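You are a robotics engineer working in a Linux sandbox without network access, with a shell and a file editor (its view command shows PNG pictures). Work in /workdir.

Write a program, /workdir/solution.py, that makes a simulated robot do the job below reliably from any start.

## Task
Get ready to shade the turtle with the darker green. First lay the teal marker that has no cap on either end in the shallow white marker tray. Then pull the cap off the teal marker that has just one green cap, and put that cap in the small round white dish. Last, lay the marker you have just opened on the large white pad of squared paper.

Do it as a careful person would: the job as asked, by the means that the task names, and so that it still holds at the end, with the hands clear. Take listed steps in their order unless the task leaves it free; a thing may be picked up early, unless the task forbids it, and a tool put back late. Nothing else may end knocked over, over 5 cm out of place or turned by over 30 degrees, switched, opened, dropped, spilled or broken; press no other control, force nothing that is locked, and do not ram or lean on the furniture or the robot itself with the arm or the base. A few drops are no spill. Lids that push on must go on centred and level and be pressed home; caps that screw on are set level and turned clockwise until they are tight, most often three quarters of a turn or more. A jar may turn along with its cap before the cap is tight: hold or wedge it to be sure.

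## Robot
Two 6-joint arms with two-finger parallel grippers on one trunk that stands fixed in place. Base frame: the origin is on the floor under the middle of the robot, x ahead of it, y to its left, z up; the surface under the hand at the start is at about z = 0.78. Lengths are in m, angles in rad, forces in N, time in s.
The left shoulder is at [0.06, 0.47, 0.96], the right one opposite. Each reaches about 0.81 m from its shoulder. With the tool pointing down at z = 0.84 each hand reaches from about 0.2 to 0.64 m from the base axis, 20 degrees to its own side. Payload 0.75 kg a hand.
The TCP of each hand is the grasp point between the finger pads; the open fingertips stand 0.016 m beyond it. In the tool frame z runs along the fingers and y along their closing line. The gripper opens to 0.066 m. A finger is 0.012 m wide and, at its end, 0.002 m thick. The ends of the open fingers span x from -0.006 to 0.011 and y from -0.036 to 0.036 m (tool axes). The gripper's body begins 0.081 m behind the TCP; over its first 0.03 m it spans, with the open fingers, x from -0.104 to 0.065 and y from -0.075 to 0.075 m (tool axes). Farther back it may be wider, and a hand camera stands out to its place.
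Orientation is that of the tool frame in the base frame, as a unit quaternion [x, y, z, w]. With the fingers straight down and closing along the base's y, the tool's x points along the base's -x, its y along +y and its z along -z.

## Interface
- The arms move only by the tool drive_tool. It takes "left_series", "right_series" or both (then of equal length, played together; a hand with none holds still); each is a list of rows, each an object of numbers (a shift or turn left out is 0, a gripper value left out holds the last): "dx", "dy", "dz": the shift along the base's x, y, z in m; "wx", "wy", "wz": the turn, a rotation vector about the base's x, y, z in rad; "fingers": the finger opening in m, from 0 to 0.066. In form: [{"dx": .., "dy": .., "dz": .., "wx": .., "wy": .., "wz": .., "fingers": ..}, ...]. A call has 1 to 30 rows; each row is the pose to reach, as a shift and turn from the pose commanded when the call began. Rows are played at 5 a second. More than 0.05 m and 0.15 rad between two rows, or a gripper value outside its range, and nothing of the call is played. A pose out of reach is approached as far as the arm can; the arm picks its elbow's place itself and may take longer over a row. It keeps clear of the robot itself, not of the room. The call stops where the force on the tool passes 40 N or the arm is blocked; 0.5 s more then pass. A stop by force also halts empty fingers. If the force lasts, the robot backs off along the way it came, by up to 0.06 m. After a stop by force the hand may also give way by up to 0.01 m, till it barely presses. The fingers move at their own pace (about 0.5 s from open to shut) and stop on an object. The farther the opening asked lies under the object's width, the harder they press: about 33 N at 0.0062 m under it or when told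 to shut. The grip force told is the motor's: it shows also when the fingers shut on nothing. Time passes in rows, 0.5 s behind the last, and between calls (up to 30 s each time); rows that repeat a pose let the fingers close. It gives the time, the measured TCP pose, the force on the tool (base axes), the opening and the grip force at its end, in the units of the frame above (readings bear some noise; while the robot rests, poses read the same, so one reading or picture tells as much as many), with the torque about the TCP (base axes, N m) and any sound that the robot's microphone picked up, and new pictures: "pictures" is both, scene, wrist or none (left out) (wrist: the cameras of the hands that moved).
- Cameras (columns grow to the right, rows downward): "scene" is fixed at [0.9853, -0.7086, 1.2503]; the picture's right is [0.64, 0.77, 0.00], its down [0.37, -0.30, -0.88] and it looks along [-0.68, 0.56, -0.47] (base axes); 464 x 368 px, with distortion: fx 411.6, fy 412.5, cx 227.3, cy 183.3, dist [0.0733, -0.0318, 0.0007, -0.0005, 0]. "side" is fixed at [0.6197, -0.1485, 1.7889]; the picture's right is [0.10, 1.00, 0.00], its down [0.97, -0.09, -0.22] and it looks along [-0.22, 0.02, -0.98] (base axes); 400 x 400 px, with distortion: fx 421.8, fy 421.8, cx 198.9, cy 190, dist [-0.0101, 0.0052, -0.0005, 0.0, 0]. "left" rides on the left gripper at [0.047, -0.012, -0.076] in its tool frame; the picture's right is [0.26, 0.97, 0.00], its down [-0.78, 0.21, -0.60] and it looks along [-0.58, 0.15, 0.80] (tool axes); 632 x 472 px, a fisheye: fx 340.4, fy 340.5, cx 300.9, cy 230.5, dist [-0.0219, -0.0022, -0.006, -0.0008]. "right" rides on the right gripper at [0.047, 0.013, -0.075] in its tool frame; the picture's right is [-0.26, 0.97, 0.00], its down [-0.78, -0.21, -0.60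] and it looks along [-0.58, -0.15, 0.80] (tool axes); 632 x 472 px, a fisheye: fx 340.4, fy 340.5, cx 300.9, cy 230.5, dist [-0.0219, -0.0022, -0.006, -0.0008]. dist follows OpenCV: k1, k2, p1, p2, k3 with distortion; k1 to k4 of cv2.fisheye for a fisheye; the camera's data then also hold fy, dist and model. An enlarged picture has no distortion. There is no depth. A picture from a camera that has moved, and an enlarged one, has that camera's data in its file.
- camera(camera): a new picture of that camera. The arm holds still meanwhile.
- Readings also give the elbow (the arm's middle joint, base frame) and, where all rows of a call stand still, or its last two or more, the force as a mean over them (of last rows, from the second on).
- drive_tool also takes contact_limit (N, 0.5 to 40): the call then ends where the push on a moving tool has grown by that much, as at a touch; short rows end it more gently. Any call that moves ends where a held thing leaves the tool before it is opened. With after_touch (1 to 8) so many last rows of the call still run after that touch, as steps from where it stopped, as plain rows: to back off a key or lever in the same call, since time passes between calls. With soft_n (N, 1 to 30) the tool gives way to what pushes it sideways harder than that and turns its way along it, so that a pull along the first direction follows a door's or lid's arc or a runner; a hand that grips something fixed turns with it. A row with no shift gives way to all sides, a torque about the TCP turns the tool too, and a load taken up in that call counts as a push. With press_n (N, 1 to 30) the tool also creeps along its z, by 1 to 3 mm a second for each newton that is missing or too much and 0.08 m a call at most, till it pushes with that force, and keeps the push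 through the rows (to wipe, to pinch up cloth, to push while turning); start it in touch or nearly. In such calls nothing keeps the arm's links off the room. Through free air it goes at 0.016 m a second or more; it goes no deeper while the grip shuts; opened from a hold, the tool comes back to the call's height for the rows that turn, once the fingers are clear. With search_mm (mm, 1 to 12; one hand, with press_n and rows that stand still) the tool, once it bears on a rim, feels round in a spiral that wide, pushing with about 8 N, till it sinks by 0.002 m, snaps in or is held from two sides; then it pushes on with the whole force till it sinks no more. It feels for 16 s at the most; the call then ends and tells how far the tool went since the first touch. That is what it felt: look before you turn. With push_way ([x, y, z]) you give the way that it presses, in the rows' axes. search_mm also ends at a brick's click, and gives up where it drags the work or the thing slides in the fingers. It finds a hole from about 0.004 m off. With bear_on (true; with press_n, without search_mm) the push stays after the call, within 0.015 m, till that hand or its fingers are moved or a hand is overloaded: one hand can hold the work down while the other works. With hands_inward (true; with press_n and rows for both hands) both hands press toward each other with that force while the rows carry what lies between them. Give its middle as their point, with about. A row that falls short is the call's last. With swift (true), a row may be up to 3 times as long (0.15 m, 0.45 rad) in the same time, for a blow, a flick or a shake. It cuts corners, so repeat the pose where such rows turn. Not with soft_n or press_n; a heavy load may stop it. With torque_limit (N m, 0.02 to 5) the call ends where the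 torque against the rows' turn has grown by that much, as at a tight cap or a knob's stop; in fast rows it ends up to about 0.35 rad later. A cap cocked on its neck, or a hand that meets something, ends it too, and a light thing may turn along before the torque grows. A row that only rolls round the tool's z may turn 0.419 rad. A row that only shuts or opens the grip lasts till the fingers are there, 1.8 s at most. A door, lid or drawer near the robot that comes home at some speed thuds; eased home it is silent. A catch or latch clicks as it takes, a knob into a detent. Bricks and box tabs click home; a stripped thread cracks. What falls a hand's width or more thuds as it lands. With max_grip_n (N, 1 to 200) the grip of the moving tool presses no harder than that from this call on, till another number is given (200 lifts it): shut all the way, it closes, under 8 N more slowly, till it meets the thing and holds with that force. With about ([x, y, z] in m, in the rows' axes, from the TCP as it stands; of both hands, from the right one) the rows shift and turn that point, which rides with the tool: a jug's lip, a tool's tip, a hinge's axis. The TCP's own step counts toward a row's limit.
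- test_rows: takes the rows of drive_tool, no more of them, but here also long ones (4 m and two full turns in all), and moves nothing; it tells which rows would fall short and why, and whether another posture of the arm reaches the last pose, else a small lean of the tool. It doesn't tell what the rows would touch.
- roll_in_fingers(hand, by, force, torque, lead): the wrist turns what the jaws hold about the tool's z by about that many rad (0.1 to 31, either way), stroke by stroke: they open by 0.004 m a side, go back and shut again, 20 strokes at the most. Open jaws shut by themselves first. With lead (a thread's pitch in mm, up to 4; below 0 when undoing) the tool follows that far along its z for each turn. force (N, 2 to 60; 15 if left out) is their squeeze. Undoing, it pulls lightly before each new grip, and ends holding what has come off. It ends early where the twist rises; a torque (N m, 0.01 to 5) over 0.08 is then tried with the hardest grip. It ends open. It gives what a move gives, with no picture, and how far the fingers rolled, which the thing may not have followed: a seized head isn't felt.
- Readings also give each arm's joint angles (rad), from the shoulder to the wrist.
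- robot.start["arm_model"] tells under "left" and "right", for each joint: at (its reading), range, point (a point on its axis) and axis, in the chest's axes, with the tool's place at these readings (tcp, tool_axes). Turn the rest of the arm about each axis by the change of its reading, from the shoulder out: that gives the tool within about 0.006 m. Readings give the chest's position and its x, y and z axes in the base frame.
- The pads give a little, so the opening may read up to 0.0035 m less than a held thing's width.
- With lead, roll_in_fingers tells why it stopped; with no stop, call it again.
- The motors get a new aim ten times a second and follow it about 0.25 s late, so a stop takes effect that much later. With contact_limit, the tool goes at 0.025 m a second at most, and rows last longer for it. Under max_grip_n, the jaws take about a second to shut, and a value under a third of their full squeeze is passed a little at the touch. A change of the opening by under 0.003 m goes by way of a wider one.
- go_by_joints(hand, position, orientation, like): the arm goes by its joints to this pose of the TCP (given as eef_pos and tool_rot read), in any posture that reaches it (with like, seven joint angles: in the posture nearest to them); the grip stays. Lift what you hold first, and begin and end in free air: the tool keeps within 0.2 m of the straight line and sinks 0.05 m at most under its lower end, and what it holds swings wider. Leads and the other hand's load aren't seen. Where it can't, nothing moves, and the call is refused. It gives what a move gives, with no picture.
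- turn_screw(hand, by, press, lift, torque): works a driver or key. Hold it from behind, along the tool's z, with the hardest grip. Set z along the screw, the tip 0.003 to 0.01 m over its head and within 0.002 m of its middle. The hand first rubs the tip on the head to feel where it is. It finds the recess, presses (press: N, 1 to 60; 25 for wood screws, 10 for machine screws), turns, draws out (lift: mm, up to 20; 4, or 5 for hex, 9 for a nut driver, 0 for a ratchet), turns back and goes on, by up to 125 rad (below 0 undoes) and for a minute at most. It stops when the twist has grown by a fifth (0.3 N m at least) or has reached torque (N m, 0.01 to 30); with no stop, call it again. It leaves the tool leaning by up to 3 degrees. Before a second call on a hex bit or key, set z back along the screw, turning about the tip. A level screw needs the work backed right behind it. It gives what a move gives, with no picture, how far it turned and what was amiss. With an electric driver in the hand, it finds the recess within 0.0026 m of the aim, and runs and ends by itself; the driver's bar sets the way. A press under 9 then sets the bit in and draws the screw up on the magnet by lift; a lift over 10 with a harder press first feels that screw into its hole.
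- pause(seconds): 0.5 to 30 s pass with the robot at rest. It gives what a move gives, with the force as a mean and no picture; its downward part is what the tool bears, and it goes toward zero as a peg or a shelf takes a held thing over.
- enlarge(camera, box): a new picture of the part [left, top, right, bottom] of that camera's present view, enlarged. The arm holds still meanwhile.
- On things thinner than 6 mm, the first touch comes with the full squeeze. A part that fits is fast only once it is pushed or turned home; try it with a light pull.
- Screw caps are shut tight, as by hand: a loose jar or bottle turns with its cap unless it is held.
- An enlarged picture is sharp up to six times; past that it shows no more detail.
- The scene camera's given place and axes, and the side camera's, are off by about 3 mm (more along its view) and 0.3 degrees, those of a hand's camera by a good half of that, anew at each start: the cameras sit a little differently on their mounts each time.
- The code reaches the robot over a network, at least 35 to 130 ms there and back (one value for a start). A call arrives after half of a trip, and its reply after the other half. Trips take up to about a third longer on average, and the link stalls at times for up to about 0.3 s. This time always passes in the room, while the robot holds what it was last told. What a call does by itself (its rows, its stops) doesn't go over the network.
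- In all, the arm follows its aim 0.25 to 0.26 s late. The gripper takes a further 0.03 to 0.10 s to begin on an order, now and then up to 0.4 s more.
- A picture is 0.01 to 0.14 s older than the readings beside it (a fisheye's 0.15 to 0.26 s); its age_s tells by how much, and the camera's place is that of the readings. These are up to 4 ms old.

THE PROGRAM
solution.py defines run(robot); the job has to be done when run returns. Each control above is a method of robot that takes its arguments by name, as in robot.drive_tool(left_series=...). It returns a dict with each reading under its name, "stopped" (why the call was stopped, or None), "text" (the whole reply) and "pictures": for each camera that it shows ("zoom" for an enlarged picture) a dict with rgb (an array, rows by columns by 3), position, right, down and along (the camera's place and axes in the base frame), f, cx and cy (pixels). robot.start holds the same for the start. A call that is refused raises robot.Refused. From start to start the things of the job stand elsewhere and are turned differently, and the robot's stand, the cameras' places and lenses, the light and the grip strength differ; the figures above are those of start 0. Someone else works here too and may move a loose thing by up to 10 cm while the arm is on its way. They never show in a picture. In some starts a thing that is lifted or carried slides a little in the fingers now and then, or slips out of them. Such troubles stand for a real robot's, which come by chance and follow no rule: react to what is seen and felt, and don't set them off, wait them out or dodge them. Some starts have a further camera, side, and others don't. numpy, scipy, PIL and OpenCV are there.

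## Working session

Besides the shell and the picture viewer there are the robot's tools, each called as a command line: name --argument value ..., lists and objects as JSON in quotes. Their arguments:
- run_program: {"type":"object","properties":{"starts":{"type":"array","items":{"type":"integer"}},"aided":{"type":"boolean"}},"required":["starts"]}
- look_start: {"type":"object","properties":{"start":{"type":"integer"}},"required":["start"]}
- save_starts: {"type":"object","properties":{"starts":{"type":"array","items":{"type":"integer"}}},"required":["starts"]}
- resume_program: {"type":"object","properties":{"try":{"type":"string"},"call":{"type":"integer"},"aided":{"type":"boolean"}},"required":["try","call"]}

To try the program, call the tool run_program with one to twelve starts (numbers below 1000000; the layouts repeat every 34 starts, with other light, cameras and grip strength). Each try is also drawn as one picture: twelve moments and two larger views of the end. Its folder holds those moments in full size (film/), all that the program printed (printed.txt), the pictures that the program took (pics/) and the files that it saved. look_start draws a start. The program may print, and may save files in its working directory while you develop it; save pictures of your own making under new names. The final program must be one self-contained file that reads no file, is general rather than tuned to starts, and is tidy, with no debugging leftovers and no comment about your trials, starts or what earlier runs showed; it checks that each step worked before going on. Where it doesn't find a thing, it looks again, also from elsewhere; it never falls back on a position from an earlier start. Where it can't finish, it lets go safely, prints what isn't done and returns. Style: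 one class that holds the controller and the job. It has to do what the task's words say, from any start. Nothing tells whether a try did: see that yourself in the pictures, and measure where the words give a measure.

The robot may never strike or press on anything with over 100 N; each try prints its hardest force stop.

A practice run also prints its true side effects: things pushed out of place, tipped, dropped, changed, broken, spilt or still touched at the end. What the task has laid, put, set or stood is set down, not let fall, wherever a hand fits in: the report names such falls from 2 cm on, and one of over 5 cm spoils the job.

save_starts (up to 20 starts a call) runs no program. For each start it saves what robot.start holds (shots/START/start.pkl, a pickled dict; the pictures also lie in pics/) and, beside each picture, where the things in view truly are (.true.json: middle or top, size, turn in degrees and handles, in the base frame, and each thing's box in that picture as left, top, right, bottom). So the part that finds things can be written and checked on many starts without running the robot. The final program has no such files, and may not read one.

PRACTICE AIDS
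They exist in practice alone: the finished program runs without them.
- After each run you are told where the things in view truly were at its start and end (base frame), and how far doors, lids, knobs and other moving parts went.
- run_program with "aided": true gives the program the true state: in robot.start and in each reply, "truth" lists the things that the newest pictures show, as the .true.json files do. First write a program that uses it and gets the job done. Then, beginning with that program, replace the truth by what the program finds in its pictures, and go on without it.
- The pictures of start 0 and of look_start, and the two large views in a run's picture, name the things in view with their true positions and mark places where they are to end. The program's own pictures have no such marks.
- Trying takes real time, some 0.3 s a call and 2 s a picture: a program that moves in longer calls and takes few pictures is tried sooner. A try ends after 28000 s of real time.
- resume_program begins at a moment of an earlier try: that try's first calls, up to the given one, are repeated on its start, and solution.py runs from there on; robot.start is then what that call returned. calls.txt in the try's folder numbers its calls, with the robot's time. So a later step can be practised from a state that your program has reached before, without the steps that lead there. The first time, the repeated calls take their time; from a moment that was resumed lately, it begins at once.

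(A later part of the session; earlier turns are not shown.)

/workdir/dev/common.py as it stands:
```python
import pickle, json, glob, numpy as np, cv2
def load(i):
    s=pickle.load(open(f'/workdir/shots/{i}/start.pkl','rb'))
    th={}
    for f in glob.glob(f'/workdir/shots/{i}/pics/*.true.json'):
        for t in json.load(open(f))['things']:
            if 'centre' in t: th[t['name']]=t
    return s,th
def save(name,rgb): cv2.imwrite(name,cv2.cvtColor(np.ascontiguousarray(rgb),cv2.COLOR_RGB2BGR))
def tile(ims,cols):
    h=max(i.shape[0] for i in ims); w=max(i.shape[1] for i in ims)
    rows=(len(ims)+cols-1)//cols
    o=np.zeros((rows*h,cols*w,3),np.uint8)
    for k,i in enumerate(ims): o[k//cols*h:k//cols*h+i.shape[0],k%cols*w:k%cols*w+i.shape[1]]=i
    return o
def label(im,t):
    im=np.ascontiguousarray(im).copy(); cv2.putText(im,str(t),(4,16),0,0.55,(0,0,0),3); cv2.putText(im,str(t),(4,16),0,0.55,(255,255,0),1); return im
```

View /workdir/dev/wrist_a.png

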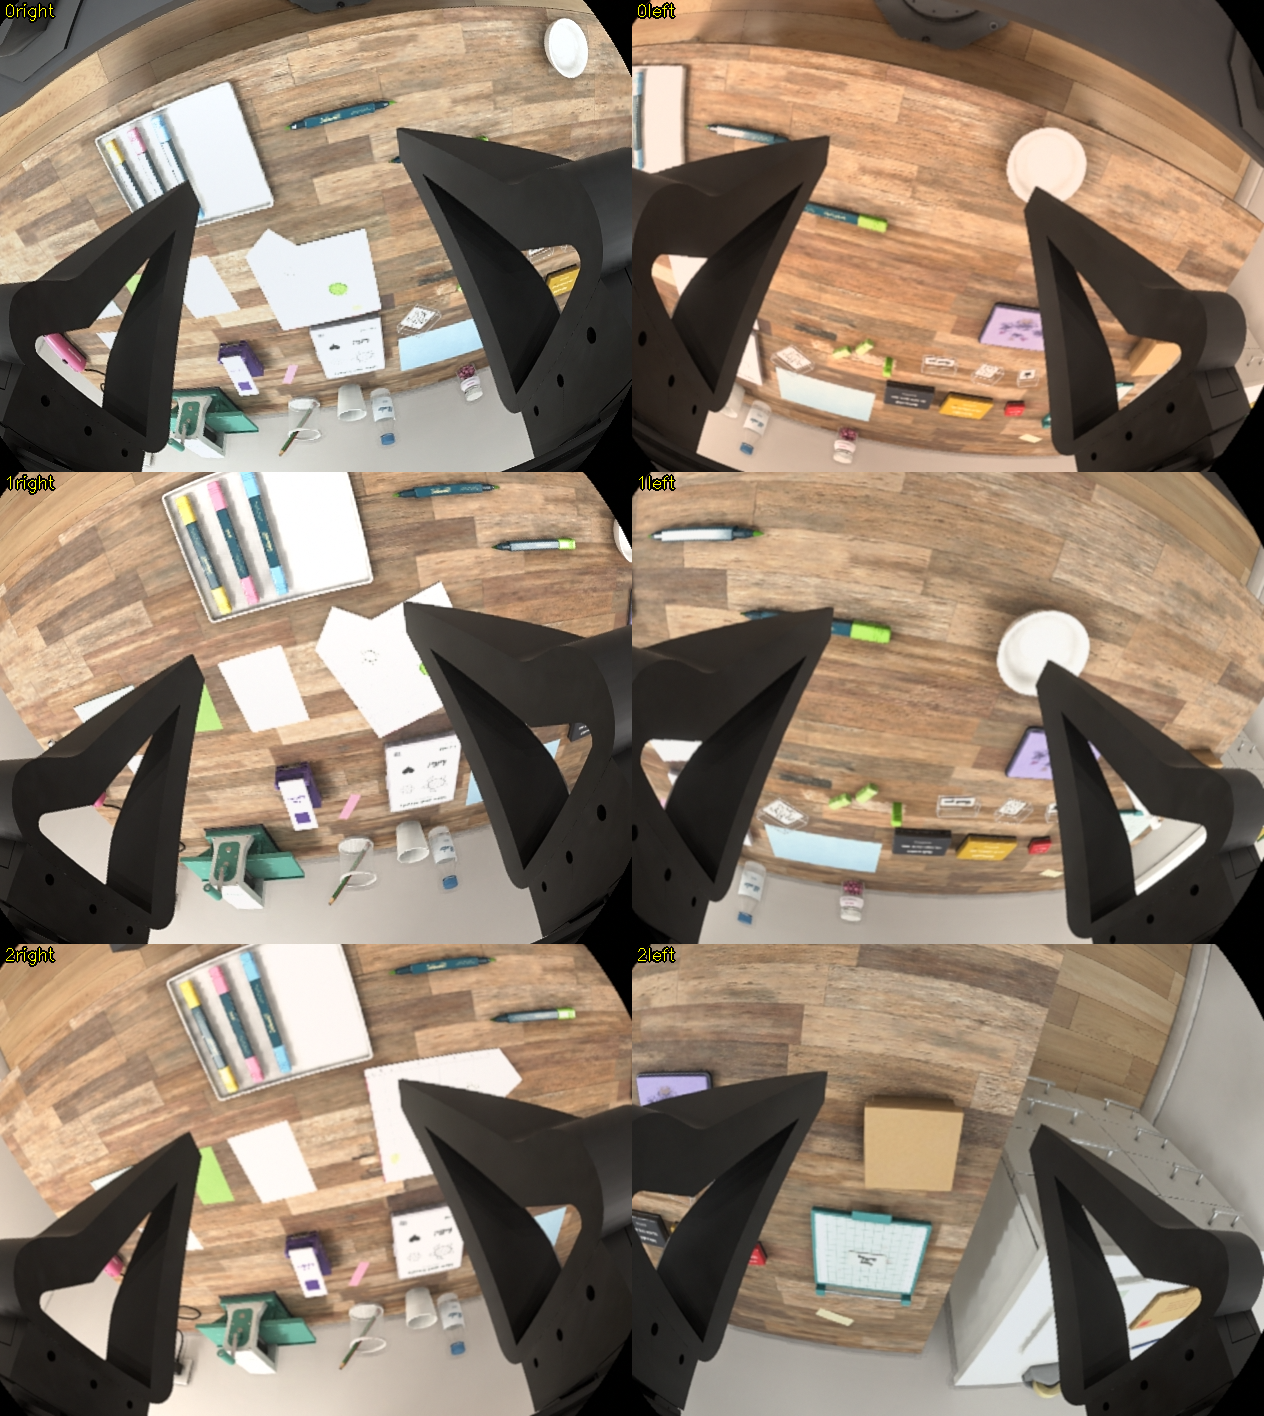

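```bash
cd /workdir/dev; cat > geo.py <<'E'
import numpy as np, cv2
from scipy.spatial.transform import Rotation as Rot
from scipy.optimize import least_squares
Z=0.78
class Cam:
    def __init__(s,p,R=None,t=None):
        s.p=p; s.rgb=p.get('rgb'); s.f=np.array([p['f'],p.get('fy',p['f'])]); s.c=np.array([p['cx'],p['cy']])
        s.model=p.get('model'); s.d=np.array(p['dist']) if p.get('dist') is not None else None
        s.R=Rot.from_matrix(np.array([p['right'],p['down'],p['along']]).T).as_matrix() if R is None else R
        s.t=np.array(p['position'],float) if t is None else t
    def moved(s,R,t): return Cam(s.p,R,t)
    def pix(s,q):
        x,y,z=q[...,0],q[...,1],q[...,2]
        if s.model=='fisheye':
            r=np.hypot(x,y)+1e-12; th=np.arctan2(r,z); k=s.d; t2=np.minimum(th,1.35)**2
            g=th*(1+t2*(k[0]+t2*(k[1]+t2*(k[2]+t2*k[3]))))/r
            u=np.stack([x*g,y*g],-1)
        else:
            z=np.maximum(z,1e-3); a,b=x/z,y/z
            if s.d is not None:
                k=s.d; r2=np.minimum(a*a+b*b,1.2); g=1+r2*(k[0]+r2*(k[1]+r2*k[4]))
                a,b=a*g+2*k[2]*a*b+k[3]*(r2+2*a*a), b*g+k[2]*(r2+2*b*b)+2*k[3]*a*b
            u=np.stack([a,b],-1)
        return u*s.f+s.c
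    def proj(s,P): return s.pix((np.asarray(P,float)-s.t)@s.R)
    def rays_c(s,uv):
        uv=np.asarray(uv,float).reshape(-1,2); n=(uv-s.c)/s.f
        if s.model=='fisheye':
            rd=np.linalg.norm(n,axis=1)+1e-12; th=rd.copy(); k=s.d
            for _ in range(10):
                t2=th*th; th=rd/(1+t2*(k[0]+t2*(k[1]+t2*(k[2]+t2*k[3]))))
            return np.c_[n/rd[:,None]*np.sin(th)[:,None],np.cos(th)]
        if s.d is not None: n=cv2.undistortPoints(n[:,None],np.eye(3),s.d)[:,0]
        v=np.c_[n,np.ones(len(n))]; return v/np.linalg.norm(v,axis=1)[:,None]
    def rays(s,uv): return s.rays_c(uv)@s.R.T
    def onplane(s,uv,z=Z):
        r=s.rays(uv); return s.t+r*((z-s.t[2])/r[:,2])[:,None]
    def ortho(s,x0,x1,y0,y1,res,z=Z,img=None):
        X,Y=np.meshgrid(np.arange(x0,x1-1e-9,res),np.arange(y0,y1-1e-9,res),indexing='ij')
        uv=s.proj(np.stack([X,Y,np.full_like(X,z)],-1)).astype(np.float32)
        return cv2.remap(s.rgb if img is None else img,uv[...,0],uv[...,1],cv2.INTER_LINEAR)
class Arm:
    def __init__(s,m,chest=(0,0,0.96)):
        idx=[0,1,3,4,5,6]; s.idx=idx
        s.at=np.array(m['at'])[idx]; s.rng=np.array(m['range'])[idx]; s.pt=np.array(m['point'])[idx]+chest
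        s.ax=np.array(m['axis'])[idx]; s.ax/=np.linalg.norm(s.ax,axis=1)[:,None]
        s.tcp=np.array(m['tcp'])+chest; s.R0=Rot.from_matrix(np.array(m['tool_axes']).T).as_matrix()
    def fk(s,q,jac=False):
        R=np.eye(3); t=np.zeros(3); A=[];P=[]
        for i in range(6):
            A.append(R@s.ax[i]); P.append(R@s.pt[i]+t)
            Ri=cv2.Rodrigues(s.ax[i]*(q[i]-s.at[i]))[0]
            t=R@(s.pt[i]-Ri@s.pt[i])+t; R=R@Ri
        p=R@s.tcp+t; Rt=R@s.R0
        if jac:
            A=np.array(A);P=np.array(P)
            return p,Rt,np.r_[np.cross(A,p-P).T,A.T],P
        return p,Rt
    def ik(s,p,R,q):
        q=np.array(q,float)
        for _ in range(80):
            p1,R1,J,_P=s.fk(q,True); e=np.r_[p-p1,0.2*cv2.Rodrigues(R@R1.T)[0].ravel()]; J[3:]*=0.2
            if np.linalg.norm(e)<2e-4: break
            d=J.T@np.linalg.solve(J@J.T+1e-4*np.eye(6),e); d*=min(1,0.3/np.abs(d).max())
            q=np.clip(q+d,s.rng[:,0],s.rng[:,1])
        return q,np.linalg.norm(e)
def tool(yaw,tilt):
    """tool x horizontally along yaw; tilt>0 leans the fingertips toward +x (the body goes toward -x)"""
    x=np.array([np.cos(yaw),np.sin(yaw),0]); z=np.array([0,0,-1.]); y=np.cross(z,x)
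    return np.array([x,y,z]).T@cv2.Rodrigues(np.array([0,tilt,0.]))[0]
E
python3 - <<'E'
from common import *; from geo import *
s,th=load(0)
np.set_printoptions(precision=2,suppress=True)
A={h:Arm(s['arm_model'][h]) for h in ('left','right')}
print(np.linalg.norm(np.diff(A['right'].pt,axis=0),axis=1))
def t(h,p,yaw,tilt):
    a=A[h]; q0=a.at.copy(); 
    R=tool(np.radians(yaw),np.radians(tilt))
    y0=((180-yaw+180)%360-180); q0[5]+=np.radians(y0)*(1 if h=='right' else -1); q0[5]=np.clip(q0[5],-3,3)
    q,e=a.ik(np.array(p),R,q0); print(h,p,yaw,tilt,q,round(e,4), R[:,2])
for p in [(0.37,-0.135,0.798),(0.45,-0.03,0.798),(0.40,0.02,0.798)]:
    for yaw,tilt in [(90,0),(90,15),(90,30),(-90,0),(-90,-15),(-90,-30),(-90,-45)]: t('right',p,yaw,tilt)
for p in [(0.40,0.0,0.83)]:
    for yaw,tilt in [(-90,0),(-90,15),(-90,30),(-90,45),(90,-15),(90,-30),(90,-45)]: t('left',p,yaw,tilt)
for p in [(0.644,-0.244,0.80)]:
    for yaw,tilt in [(180,0),(180,-15),(180,-30),(0,30),(45,30),(90,30)]: t('right',p,yaw,tilt)
E
cat > ../solution.py <<'E'
import pickle, numpy as np
from scipy.spatial.transform import Rotation as Rot
import cv2
def tool(yaw,tilt):
    yaw,tilt=np.radians([yaw,tilt])
    x=np.array([np.cos(yaw),np.sin(yaw),0]); z=np.array([0,0,-1.]); y=np.cross(z,x)
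    return np.array([x,y,z]).T@cv2.Rodrigues(np.array([0,tilt,0.]))[0]
def run(robot):
    log=[('start',robot.start)]; st={'r':robot.start}
    def proj(c,P):
        p=robot.start['pictures'][c]; d=np.array(P)-p['position']; z=d@p['along']
        return np.array([d@p['right']/z*p['f']+p['cx'],d@p['down']/z*p['f']+p['cy']]),p['f']/z
    def zoom(c,P,size,tag):
        u,s=proj(c,P); h=size*s/2; H,W=robot.start['pictures'][c]['rgb'].shape[:2]
        b=[int(max(0,u[0]-h)),int(max(0,u[1]-h)),int(min(W,u[0]+h)),int(min(H,u[1]+h))]
        try:
            r=robot.enlarge(camera=c,box=b); log.append((tag,r)); print(tag,b,r['pictures']['zoom']['rgb'].shape,{k:v for k,v in r['pictures']['zoom'].items() if k!='rgb'})
        except robot.Refused as e: print('refused',e)
    def go(h,p,R,f=None,pic='wrist',tag='go'):
        r=st['r']; d=np.array(p)-r[h+'_eef_pos']; w=Rot.from_matrix(R@Rot.from_quat(r[h+'_tool_rot']).as_matrix().T).as_rotvec()
        n=int(max(np.linalg.norm(d)/0.03,np.linalg.norm(w)/0.12))+1
        rows=[dict(zip(['dx','dy','dz','wx','wy','wz'],map(float,np.r_[d,w]*(i+1)/n))) for i in range(n)]
        rows+=[dict(rows[-1])]*2
        if f is not None: rows=[dict(x,fingers=f) for x in rows]
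        r=robot.drive_tool(**{h+'_series':rows},pictures=pic); st['r']=r; log.append((tag+h,r))
        e=Rot.from_matrix(R.T@Rot.from_quat(r[h+'_tool_rot']).as_matrix()).as_rotvec()
        print(h,p,'err',np.round((np.array(r[h+'_eef_pos'])-p)*1000,1),np.round(np.degrees(e),1),'F',r[h+'_wrist_force'],r['stopped'],r['time'],r[h+'_joint angles'])
    zoom('side',(0.644,-0.244,0.78),0.28,'pad'); zoom('side',(0.41,-0.07,0.78),0.3,'markers'); zoom('side',(0.38,-0.37,0.78),0.28,'tray')
    zoom('scene',(0.45,-0.015,0.78),0.2,'dark'); zoom('scene',(0.317,0.202,0.79),0.15,'dish')
    zoom('side',(0.41,-0.07,0.78),0.6,'wide'); zoom('scene',(0.41,-0.07,0.78),0.6,'wide')
    go('left',(0.3,0.25,1.0),tool(180,0))
    go('right',(0.37,-0.2,0.98),tool(180,0)); print(st['r']['text'])
    go('right',(0.37,-0.135,0.90),tool(-90,0))
    zoom('scene',(0.37,-0.135,0.98),0.33,'hand')
    go('right',(0.37,-0.135,0.86),tool(-90,0))
    go('right',(0.37,-0.135,0.83),tool(-90,0),0.04)
    go('right',(0.37,-0.135,0.83),tool(-90,0),0.04)
    zoom('scene',(0.37,-0.135,0.83),0.16,'tips')
    go('right',(0.37,-0.135,0.90),tool(-90,0),0.0)
    go('right',(0.37,-0.135,0.90),tool(-130,0),0.0)
    zoom('scene',(0.37,-0.135,0.98),0.33,'hand')
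    go('right',(0.37,-0.135,0.90),tool(140,0),0.013)
    zoom('scene',(0.37,-0.135,0.98),0.33,'hand')
    go('right',(0.37,-0.135,0.90),tool(50,0),0.013)
    zoom('scene',(0.37,-0.135,0.98),0.33,'hand')
    zoom('scene',(0.37,-0.135,0.92),0.16,'tips')
    go('right',(0.45,-0.04,0.88),tool(90,30),0.04)
    go('right',(0.45,-0.04,0.84),tool(90,30),0.04)
    zoom('scene',(0.45,-0.07,0.88),0.35,'hand')
    go('right',(0.42,-0.1,0.92),tool(180,0),0.04)
    go('right',(0.45,-0.04,0.88),tool(-90,-35),0.04)
    go('right',(0.45,-0.04,0.84),tool(-90,-35),0.04)
    zoom('scene',(0.45,-0.07,0.88),0.35,'hand')
    go('right',(0.38,-0.33,0.92),tool(180,0),0.04)
    go('right',(0.56,-0.25,0.92),tool(180,-15),0.04)
    go('left',(0.317,0.2,0.9),tool(180,0),0.04)
    go('left',(0.42,0.04,0.9),tool(-90,30),0.04)
    go('left',(0.45,0.03,0.84),tool(-90,30),0.04)
    go('left',(0.42,0.1,0.92),tool(180,0),0.04)
    go('left',(0.45,0.03,0.88),tool(90,-35),0.04)
    pickle.dump(log,open('log.pkl','wb'))
E
```

```text
[0.05 0.31 0.2  0.1  0.1 ]
right (0.37, -0.135, 0.798) 90 0 [0.82 0.59 1.62 0.   0.93 2.39] 0.0 [ 0.  0. -1.]
right (0.37, -0.135, 0.798) 90 15 [0.74 0.51 1.8  0.31 0.68 2.08] 0.0 [ 0.    0.26 -0.97]
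right (0.37, -0.135, 0.798) 90 30 [0.65 0.49 1.94 0.87 0.55 1.5 ] 0.0 [ 0.    0.5  -0.87]
right (0.37, -0.135, 0.798) -90 0 [ 0.82  0.59  1.62 -0.    0.93 -0.75] 0.0 [ 0.  0. -1.]
right (0.37, -0.135, 0.798) -90 -15 [ 0.74  0.51  1.8   0.31  0.68 -1.06] 0.0 [-0.    0.26 -0.97]
right (0.37, -0.135, 0.798) -90 -30 [ 0.65  0.49  1.94  0.86  0.55 -1.64] 0.0 [-0.    0.5  -0.87]
right (0.37, -0.135, 0.798) -90 -45 [ 0.56  0.52  2.04  1.45  0.65 -2.26] 0.0 [-0.    0.71 -0.71]
right (0.45, -0.03, 0.798) 90 0 [0.85 1.08 0.67 0.   1.4  2.42] 0.0 [ 0.  0. -1.]
right (0.45, -0.03, 0.798) 90 15 [0.78 0.89 1.05 0.22 1.02 2.25] 0.0 [ 0.    0.26 -0.97]
right (0.45, -0.03, 0.798) 90 30 [0.72 0.81 1.29 0.58 0.76 1.92] 0.0 [ 0.    0.5  -0.87]
right (0.45, -0.03, 0.798) -90 0 [ 0.85  1.08  0.67 -0.    1.4  -0.73] 0.0001 [ 0.  0. -1.]
right (0.45, -0.03, 0.798) -90 -15 [ 0.78  0.9   1.05  0.22  1.02 -0.89] 0.0 [-0.    0.26 -0.97]
right (0.45, -0.03, 0.798) -90 -30 [ 0.72  0.81  1.29  0.57  0.76 -1.22] 0.0 [-0.    0.5  -0.87]
right (0.45, -0.03, 0.798) -90 -45 [ 0.65  0.8   1.44  1.1   0.68 -1.74] 0.0001 [-0.    0.71 -0.71]
right (0.4, 0.02, 0.798) 90 0 [0.96 1.15 0.53 0.   1.46 2.53] 0.0 [ 0.  0. -1.]
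right (0.4, 0.02, 0.798) 90 15 [0.91 0.91 1.02 0.19 1.01 2.4 ] 0.0 [ 0.    0.26 -0.97]
right (0.4, 0.02, 0.798) 90 30 [0.85 0.81 1.29 0.54 0.7  2.07] 0.0 [ 0.    0.5  -0.87]
right (0.4, 0.02, 0.798) -90 0 [ 0.96  1.15  0.53 -0.    1.47 -0.61] 0.0 [ 0.  0. -1.]
right (0.4, 0.02, 0.798) -90 -15 [ 0.91  0.91  1.02  0.19  1.01 -0.74] 0.0 [-0.    0.26 -0.97]
right (0.4, 0.02, 0.798) -90 -30 [ 0.85  0.81  1.29  0.53  0.7  -1.07] 0.0 [-0.    0.5  -0.87]
right (0.4, 0.02, 0.798) -90 -45 [ 0.8   0.79  1.47  1.14  0.57 -1.67] 0.0002 [-0.    0.71 -0.71]
left (0.4, 0.0, 0.83) -90 0 [0.94 0.99 0.73 0.   1.42 2.51] 0.0 [ 0.  0. -1.]
left (0.4, 0.0, 0.83) -90 15 [0.89 0.8  1.12 0.19 1.02 2.37] 0.0 [ 0.   -0.26 -0.97]
left (0.4, 0.0, 0.83) -90 30 [0.83 0.71 1.37 0.53 0.73 2.06] 0.0 [ 0.   -0.5  -0.87]
left (0.4, 0.0, 0.83) -90 45 [0.77 0.68 1.55 1.1  0.61 1.49] 0.0001 [ 0.   -0.71 -0.71]
left (0.4, 0.0, 0.83) 90 -15 [ 0.89  0.8   1.12  0.19  1.03 -0.77] 0.0 [-0.   -0.26 -0.97]
left (0.4, 0.0, 0.83) 90 -30 [ 0.83  0.71  1.37  0.53  0.73 -1.08] 0.0002 [-0.   -0.5  -0.87]
left (0.4, 0.0, 0.83) 90 -45 [ 0.77  0.68  1.55  1.1   0.61 -1.65] 0.0001 [-0.   -0.71 -0.71]
right (0.644, -0.244, 0.8) 180 0 [0.37 1.22 0.13 0.   1.64 0.37] 0.0306 [ 0.  0. -1.]
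right (0.644, -0.244, 0.8) 180 -15 [ 0.4   1.02  0.79 -0.11  1.09  0.44] 0.0001 [ 0.26 -0.   -0.97]
right (0.644, -0.244, 0.8) 180 -30 [ 0.44  0.87  1.18 -0.36  0.65  0.67] 0.0001 [ 0.5  -0.   -0.87]
right (0.644, -0.244, 0.8) 0 30 [ 0.44  0.86  1.18 -0.36  0.65 -2.47] 0.0001 [ 0.5   0.   -0.87]
right (0.644, -0.244, 0.8) 45 30 [0.29 0.87 1.16 0.39 0.67 2.4 ] 0.0 [ 0.35  0.35 -0.87]
right (0.644, -0.244, 0.8) 90 30 [0.21 1.19 0.53 0.53 1.34 1.68] 0.0001 [ 0.    0.5  -0.87]
```

run_program --starts '[0]' --aided true

```text
start 0: the program ran to its end; ended at 58 s after 37 calls; force stops 0; side effects: none; picture: runs/003_start0/film.png
truly, at the start (base frame, m): light green marker middle [0.37, -0.135, 0.786], turned 0.0 degrees; marker tray top [0.38, -0.37, 0.782], turned 90.0 degrees; dark green marker middle [0.45, -0.015, 0.787], turned 0.0 degrees; dark green brush tip cap middle [0.45, 0.032, 0.787], turned 0.0 degrees; bead dish top [0.317, 0.202, 0.787], turned -168.0 degrees; grid paper pad middle [0.644, -0.244, 0.782], turned 1.0 degrees; bead dish middle [0.317, 0.202, 0.797], turned -168.0 degrees; sky blue brush tip cap middle [0.316, -0.371, 0.791], turned 89.0 degrees; sky blue marker middle [0.363, -0.372, 0.791], turned 89.0 degrees; marker tray middle [0.38, -0.37, 0.786], turned 90.0 degrees; pink brush tip cap middle [0.318, -0.411, 0.791], turned 90.0 degrees; sky blue fine tip cap middle [0.44, -0.373, 0.791], turned -91.0 degrees; pink marker middle [0.365, -0.411, 0.791], turned 90.0 degrees; yellow brush tip cap middle [0.32, -0.451, 0.791], turned 91.0 degrees; pink fine tip cap middle [0.442, -0.411, 0.791], turned -90.0 degrees; yellow marker middle [0.367, -0.45, 0.791], turned 91.0 degrees
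truly, at the end (base frame, m): light green marker middle [0.37, -0.135, 0.786], turned 0.0 degrees; marker tray top [0.38, -0.37, 0.782], turned 90.0 degrees; dark green marker middle [0.45, -0.015, 0.787], turned 0.0 degrees; dark green brush tip cap middle [0.45, 0.032, 0.787], turned 0.0 degrees; bead dish top [0.317, 0.202, 0.787], turned -168.0 degrees; grid paper pad middle [0.644, -0.244, 0.782], turned 1.0 degrees; turtle card strip middle [0.611, -0.25, 0.784]; sky blue fine tip cap middle [0.44, -0.373, 0.791], turned -91.0 degrees; pink fine tip cap middle [0.442, -0.411, 0.791], turned -90.0 degrees; white card panel middle [0.598, -0.445, 0.78]; bead dish middle [0.317, 0.202, 0.797], turned -168.0 degrees; marker tray middle [0.38, -0.37, 0.786], turned 90.0 degrees; sky blue marker middle [0.363, -0.372, 0.791], turned 89.0 degrees; yellow fine tip cap middle [0.444, -0.449, 0.791], turned -89.0 degrees; light green fine tip cap middle [0.692, 0.053, 0.787], turned 61.0 degrees; pink marker middle [0.365, -0.411, 0.791], turned 90.0 degrees
truly, parts that move: spray button slides from 0 (shut) to 6 (open) mm: -0 at the start, -0 to -0 on the way, -0 at the end
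ps [214, 97, 287, 171] (374, 464, 3) {'position': array([ 0.9853, -0.7086,  1.2503]), 'right': array([0.6358, 0.7719, 0.    ]), 'down': array([ 0.3655, -0.301 , -0.8808]), 'along': array([-0.6799,  0.56  , -0.4735]), 'f': 2088.3, 'cx': 114.3, 'cy': 435.7, 'age_s': 0.114}
right (0.45, -0.04, 0.88) err [-2.5 -4.  -4.6] [ 0.7 -0.5  0.4] F [-17.1, -13.0, 1.7] None 26.4 [0.698, 0.66, 0.0, 1.292, 0.508, 0.918, 2.016]
right (0.45, -0.04, 0.84) err [3.6 2.3 5. ] [-0.6  0.6  0. ] F [2.5, 1.4, 5.6] None 27.9 [0.7, 0.717, 0.0, 1.302, 0.55, 0.831, 1.955]
hand [217, 74, 377, 235] (374, 464, 3) {'position': array([ 0.9853, -0.7086,  1.2503]), 'right': array([0.6358, 0.7719, 0.    ]), 'down': array([ 0.3655, -0.301 , -0.8808]), 'along': array([-0.6799,  0.56  , -0.4735]), 'f': 961.2, 'cx': 70.6, 'cy': 253.4, 'age_s': 0.102}
right (0.42, -0.1, 0.92) err [ -1.1  -0.5 -21.8] [1.6 2.2 0.1] F [15.9, 14.6, -2.9] None 31.8 [0.796, 0.661, 0.0, 1.119, 0.009, 1.408, 0.796]
right (0.45, -0.04, 0.88) err [-1.8 -0.3 16.5] [-2.1 -0.6 -0. ] F [-14.8, -10.0, 1.5] None 35.7 [0.67, 0.63, 0.0, 1.309, 0.642, 0.922, -1.237]
right (0.45, -0.04, 0.84) err [2.  0.3 5.2] [ 0.2 -0.6 -0.2] F [5.2, 2.7, 5.3] None 37.1 [0.675, 0.698, 0.0, 1.372, 0.698, 0.78, -1.333]
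hand [217, 74, 377, 235] (374, 464, 3) {'position': array([ 0.9853, -0.7086,  1.2503]), 'right': array([0.6358, 0.7719, 0.    ]), 'down': array([ 0.3655, -0.301 , -0.8808]), 'along': array([-0.6799,  0.56  , -0.4735]), 'f': 961.2, 'cx': 70.6, 'cy': 253.4, 'age_s': 0.104}
right (0.38, -0.33, 0.92) err [-0.8  2.  -8.5] [ 0.6  1.1 -0.3] F [14.2, 7.1, -2.7] None 41.0 [0.421, 0.099, 0.0, 1.96, -0.002, 1.103, 0.414]
right (0.56, -0.25, 0.92) err [-3.  -4.1  2.7] [-0.2 -0.4  0. ] F [-20.1, -10.0, -3.6] None 43.3 [0.45, 0.527, 0.0, 1.292, -0.127, 1.082, 0.499]
left (0.317, 0.2, 0.9) err [0.4 1.  6.9] [ 0.6 -0.6 -0.1] F [0.6, 1.2, 6.4] None 45.1 [0.808, 0.152, 0.0, 1.908, 0.0, 1.068, 0.81]
left (0.42, 0.04, 0.9) err [-4.4  4.3 -8.8] [-0.6 -1.8 -0.1] F [-12.6, 13.7, 2.6] None 48.9 [0.747, 0.562, 0.0, 1.401, 0.473, 0.892, 2.068]
left (0.45, 0.03, 0.84) err [-0.4 -1.1  0. ] [-0.2  0.1 -0.2] F [-15.4, 13.7, 3.2] None 50.5 [0.719, 0.744, 0.0, 1.265, 0.532, 0.845, 1.99]
left (0.42, 0.1, 0.92) err [  3.8  -2.6 -14.2] [-0.6  3.1  0.1] F [20.3, -19.6, -0.1] None 54.2 [0.785, 0.677, 0.0, 1.065, 0.031, 1.447, 0.778]
left (0.45, 0.03, 0.88) err [-3.   1.5 15.9] [ 1.8 -1.  -0. ] F [-19.1, 13.8, -0.1] None 58.0 [0.686, 0.642, 0.0, 1.293, 0.642, 0.909, -1.222]
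```

```bash
cd /workdir; ls runs/003_start0 runs/003_start0/pics | head -70 | tr '\n' ' '; grep -v "^hand\|^tips" runs/003_start0/printed.txt | cut -c1-220 | head -45; cd dev; python3 - <<'E'
from common import *
log=pickle.load(open('../runs/003_start0/log.pkl','rb'))
z=[label(r['pictures']['zoom']['rgb'],t) for t,r in log if 'zoom' in r['pictures']]
save('z1.png',tile(z[:6],3)); save('z2.png',tile(z[7:],4))
E
```

```text
runs/003_start0: calls.txt film film.png log.pkl pics printed.txt solution.py  runs/003_start0/pics: 000_left.json 000_left.png 000_right.json 000_right.png 000_scene.json 000_scene.png 000_side.json 000_side.png 001_zoom.json 001_zoom.png 002_zoom.json 002_zoom.png 003_zoom.json 003_zoom.png 004_zoom.json 004_zoom.png 005_zoom.json 005_zoom.png 006_zoom.json 006_zoom.png 007_zoom.json 007_zoom.png 008_left.json 008_left.png 009_right.json 009_right.png 011_right.json 011_right.png 012_zoom.json 012_zoom.png 013_right.json 013_right.png 015_right.json 015_right.png 016_right.json 016_right.png 017_zoom.json 017_zoom.png 018_right.json 018_right.png 019_right.json 019_right.png 021_zoom.json 021_zoom.png 022_right.json 022_right.png 023_zoom.json 023_zoom.png 024_right.json 024_right.png 026_zoom.json 026_zoom.png 027_zoom.json 027_zoom.png 028_right.json 028_right.png 029_right.json 029_right.png 030_zoom.json 030_zoom.png pad [98, 239, 219, 360] (400, 400, 3) {'position': array([ 0.6197, -0.1485,  1.7889]), 'right': array([0.0961, 0.9954, 0.    ]), 'down': array([ 0.9709, -0.0937, -0.2206]), 'along': array([-0.2195,  0.0212, -0.9754]), 'f
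markers [161, 133, 283, 256] (400, 400, 3) {'position': array([ 0.6197, -0.1485,  1.7889]), 'right': array([0.0961, 0.9954, 0.    ]), 'down': array([ 0.9709, -0.0937, -0.2206]), 'along': array([-0.2195,  0.0212, -0.9754]
tray [42, 137, 156, 251] (400, 400, 3) {'position': array([ 0.6197, -0.1485,  1.7889]), 'right': array([0.0961, 0.9954, 0.    ]), 'down': array([ 0.9709, -0.0937, -0.2206]), 'along': array([-0.2195,  0.0212, -0.9754]), '
dark [267, 145, 351, 229] (374, 464, 3) {'position': array([ 0.9853, -0.7086,  1.2503]), 'right': array([0.6358, 0.7719, 0.    ]), 'down': array([ 0.3655, -0.301 , -0.8808]), 'along': array([-0.6799,  0.56  , -0.4735]), 
dish [297, 117, 350, 170] (374, 464, 3) {'position': array([ 0.9853, -0.7086,  1.2503]), 'right': array([0.6358, 0.7719, 0.    ]), 'down': array([ 0.3655, -0.301 , -0.8808]), 'along': array([-0.6799,  0.56  , -0.4735]), 
wide [99, 72, 345, 317] (400, 400, 3) {'position': array([ 0.6197, -0.1485,  1.7889]), 'right': array([0.0961, 0.9954, 0.    ]), 'down': array([ 0.9709, -0.0937, -0.2206]), 'along': array([-0.2195,  0.0212, -0.9754]), 'f
wide [154, 61, 408, 315] (374, 464, 3) {'position': array([ 0.9853, -0.7086,  1.2503]), 'right': array([0.6358, 0.7719, 0.    ]), 'down': array([ 0.3655, -0.301 , -0.8808]), 'along': array([-0.6799,  0.56  , -0.4735]), '
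left (0.3, 0.25, 1.0) err [ 0.7 -1.  -0.7] [-0.1  0.7  0.1] F [11.4, -12.6, 4.7] None 3.0 [0.738, -0.079, 0.0, 1.868, 0.007, 1.363, 0.735]
right (0.37, -0.2, 0.98) err [-0.4 -0.3  6. ] [-0.5 -0.8 -0. ] F [1.9, 2.3, 7.7] None 5.2 [0.717, 0.183, 0.0, 1.585, -0.002, 1.36, 0.717]
time: 5.2
left_eef_pos: [0.3005, 0.2493, 0.9991]
left_tool_rot: [0.001, 1.0, 0.001, -0.006]
left_wrist_force: [9.9, -10.2, 2.9]
left_mean force: [10.28, -10.14, 3.35]
left_wrist_torque: [0.34, 0.21, 0.0]
left_opening: 0.0662
left_gripper_force: 0.0
left_joint angles: [0.738, -0.08, 0.0, 1.869, 0.007, 1.363, 0.735]
left_elbow: [0.0853, 0.4463, 1.2629]
right_eef_pos: [0.3696, -0.2003, 0.986]
right_tool_rot: [0.0, 1.0, 0.004, 0.007]
right_wrist_force: [1.9, 2.3, 7.7]
right_mean force: [2.38, 2.22, 6.53]
right_wrist_torque: [-0.34, 0.21, -0.01]
right_opening: 0.0659
right_gripper_force: 0.0
right_joint angles: [0.717, 0.183, 0.0, 1.585, -0.002, 1.36, 0.717]
right_elbow: [0.1456, -0.3955, 1.2421]
right joints allow a turn about the tool's z of: [2.269, -3.665]
chest position: [-0.0001, 0.0001, 0.96]
chest axes: [[1.0, 0.0, 0.0], [0.0, 1.0, 0.0], [0.0, 0.0, 1.0]]
right (0.37, -0.135, 0.9) err [-3.5 -5.4 -5.3] [-1.1  0.8  0.4] F [-10.8, -13.1, -1.0] None 9.0 [0.819, 0.424, 0.0, 1.538, 0.007, 1.204, -0.749]
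right (0.37, -0.135, 0.86) err [3.3 4.3 3.5] [ 0.2 -0.4 -0.2] F [2.6, 3.0, 6.6] None 10.4 [0.824, 0.483, 0.0, 1.552, 0.002, 1.098, -0.749]
right (0.37, -0.135, 0.83) err [ 0.1 -1.   1.5] [ 0.5  0.  -0.3] F [2.4, 2.6, 6.7] None 11.8 [0.826, 0.52, 0.0, 1.613, -0.007, 1.005, -0.749]
right (0.37, -0.135, 0.83) err [-1.6 -0.9 -1.9] [-0.1  0.1  0. ] F [-5.1, -5.5, 2.8] None 12.9 [0.826, 0.527, 0.0, 1.613, 0.0, 1.005, -0.747]
right (0.37, -0.135, 0.9) err [ -2.9  -2.8 -20.8] [-1.9  2.   0. ] F [-1.4, -2.4, -8.9] None 14.6 [0.824, 0.466, 0.0, 1.525, 0.0, 1.197, -0.747]
right (0.37, -0.135, 0.9) err [ 0.5  0.8 -1.2] [ 1.6  0.7 -0.1] F [-0.6, -1.5, -9.1] None 16.7 [0.836, 0.433, 0.0, 1.51, -0.03, 1.211, -0.026]
right (0.37, -0.135, 0.9) err [ 0.4  1.5 14.2] [ 2.2 -3.1 -0.1] F [-9.3, -10.9, -4.7] None 20.5 [0.85, 0.431, 0.0, 1.457, -0.056, 1.288, 1.562]
right (0.37, -0.135, 0.9) err [3.2 2.5 7.5] [-1.5 -0.7 -3.1] F [1.8, 3.0, 5.5] None 24.0 [0.834, 0.433, 0.0, 1.48, -0.026, 1.239, 3.056]
right (0.45, -0.04, 0.88) err [-2.5 -4.  -4.6] [ 0.7 -0.5  0.4] F [-17.1, -13.0, 1.7] None 26.4 [0.698, 0.66, 0.0, 1.292, 0.508, 0.918, 2.016]
right (0.45, -0.04, 0.84) err [3.6 2.3 5. ] [-0.6  0.6  0. ] F [2.5, 1.4, 5.6] None 27.9 [0.7, 0.717, 0.0, 1.302, 0.55, 0.831, 1.955]
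right (0.42, -0.1, 0.92) err [ -1.1  -0.5 -21.8] [1.6 2.2 0.1] F [15.9, 14.6, -2.9] None 31.8 [0.796, 0.661, 0.0, 1.119, 0.009, 1.408, 0.796]
right (0.45, -0.04, 0.88) err [-1.8 -0.3 16.5] [-2.1 -0.6 -0. ] F [-14.8, -10.0, 1.5] None 35.7 [0.67, 0.63, 0.0, 1.309, 0.642, 0.922, -1.237]
right (0.45, -0.04, 0.84) err [2.  0.3 5.2] [ 0.2 -0.6 -0.2] F [5.2, 2.7, 5.3] None 37.1 [0.675, 0.698, 0.0, 1.372, 0.698, 0.78, -1.333]
right (0.38, -0.33, 0.92) err [-0.8  2.  -8.5] [ 0.6  1.1 -0.3] F [14.2, 7.1, -2.7] None 41.0 [0.421, 0.099, 0.0, 1.96, -0.002, 1.103, 0.414]
```

View /workdir/dev/z1.png

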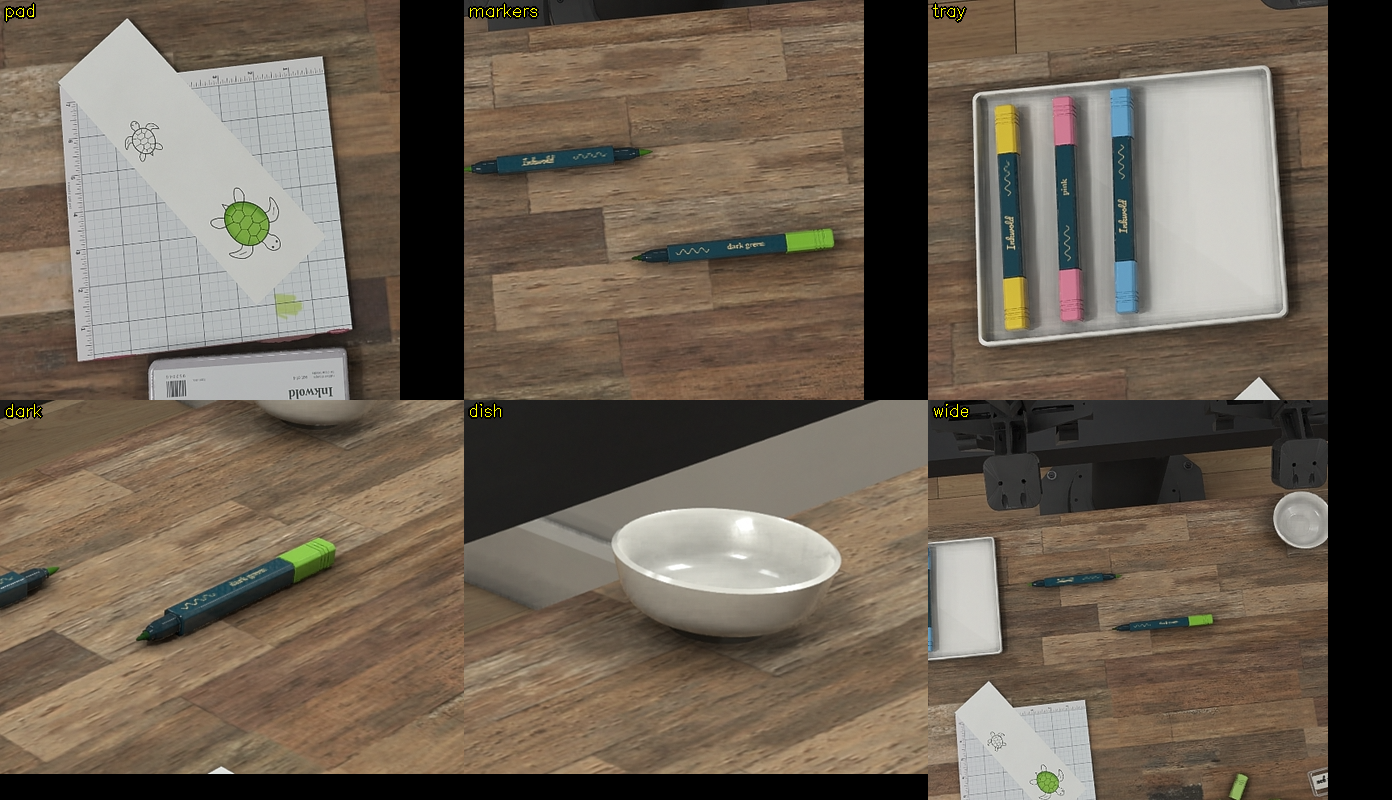

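View /workdir/dev/z2.png

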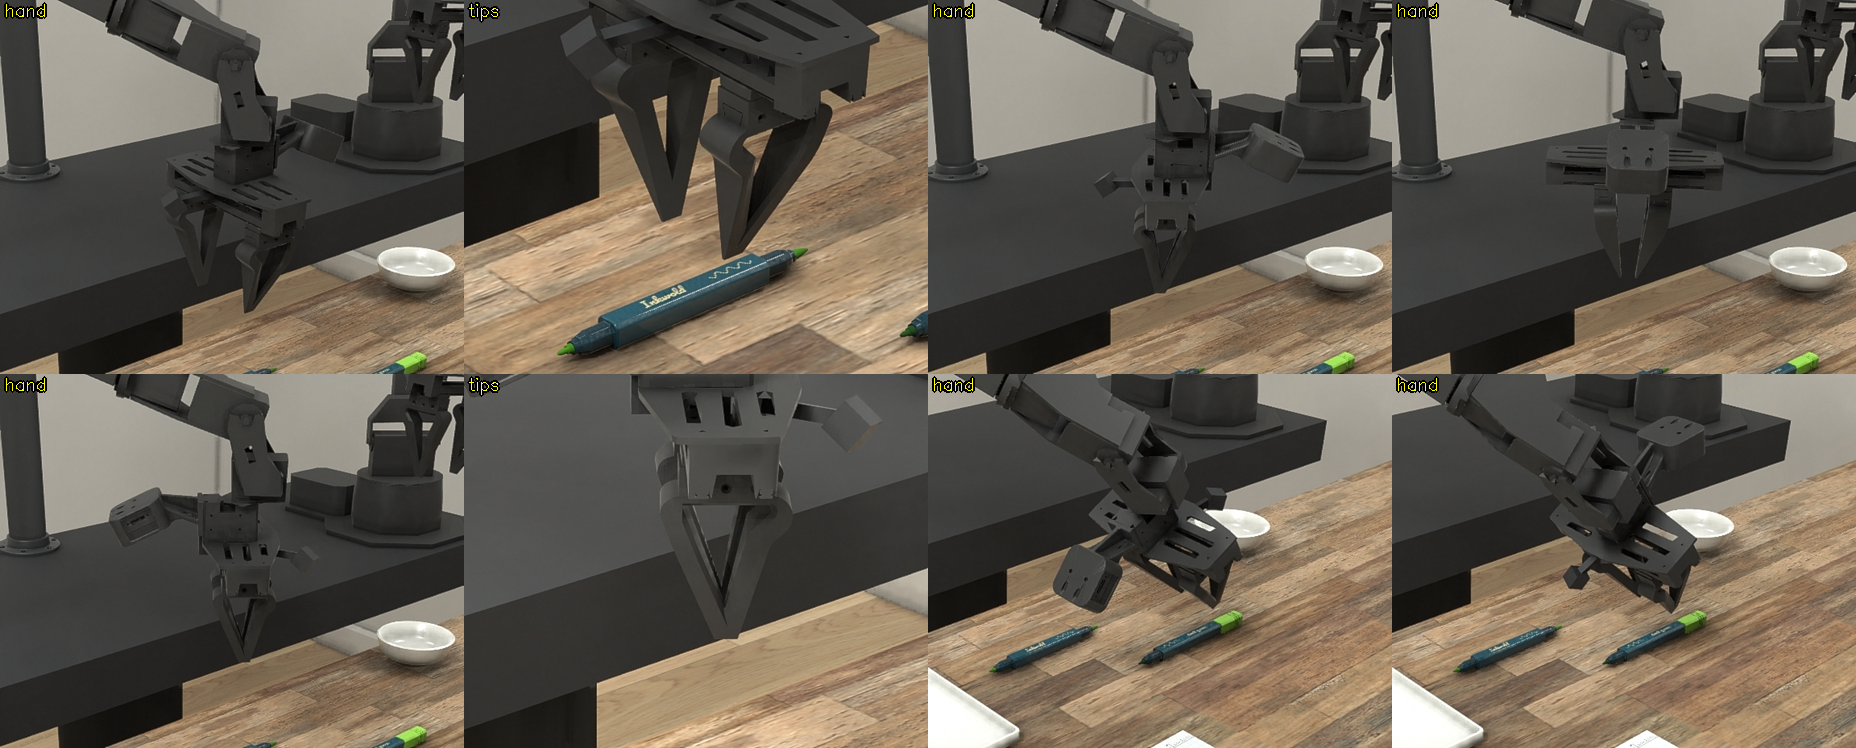

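```bash
cd /workdir/dev; python3 - <<'E'
from common import *
log=pickle.load(open('../runs/003_start0/log.pkl','rb'))
w=[label(r['pictures'][t[2:]]['rgb'],f"{i} {t} {r[t[2:]+'_eef_pos']}") for i,(t,r) in enumerate(log) if t.startswith('go')]
print(len(w))
save('w1.png',tile([w[i] for i in (2,5,6,11,14,15,16,17,19)],3))
E
```

```text
22
```

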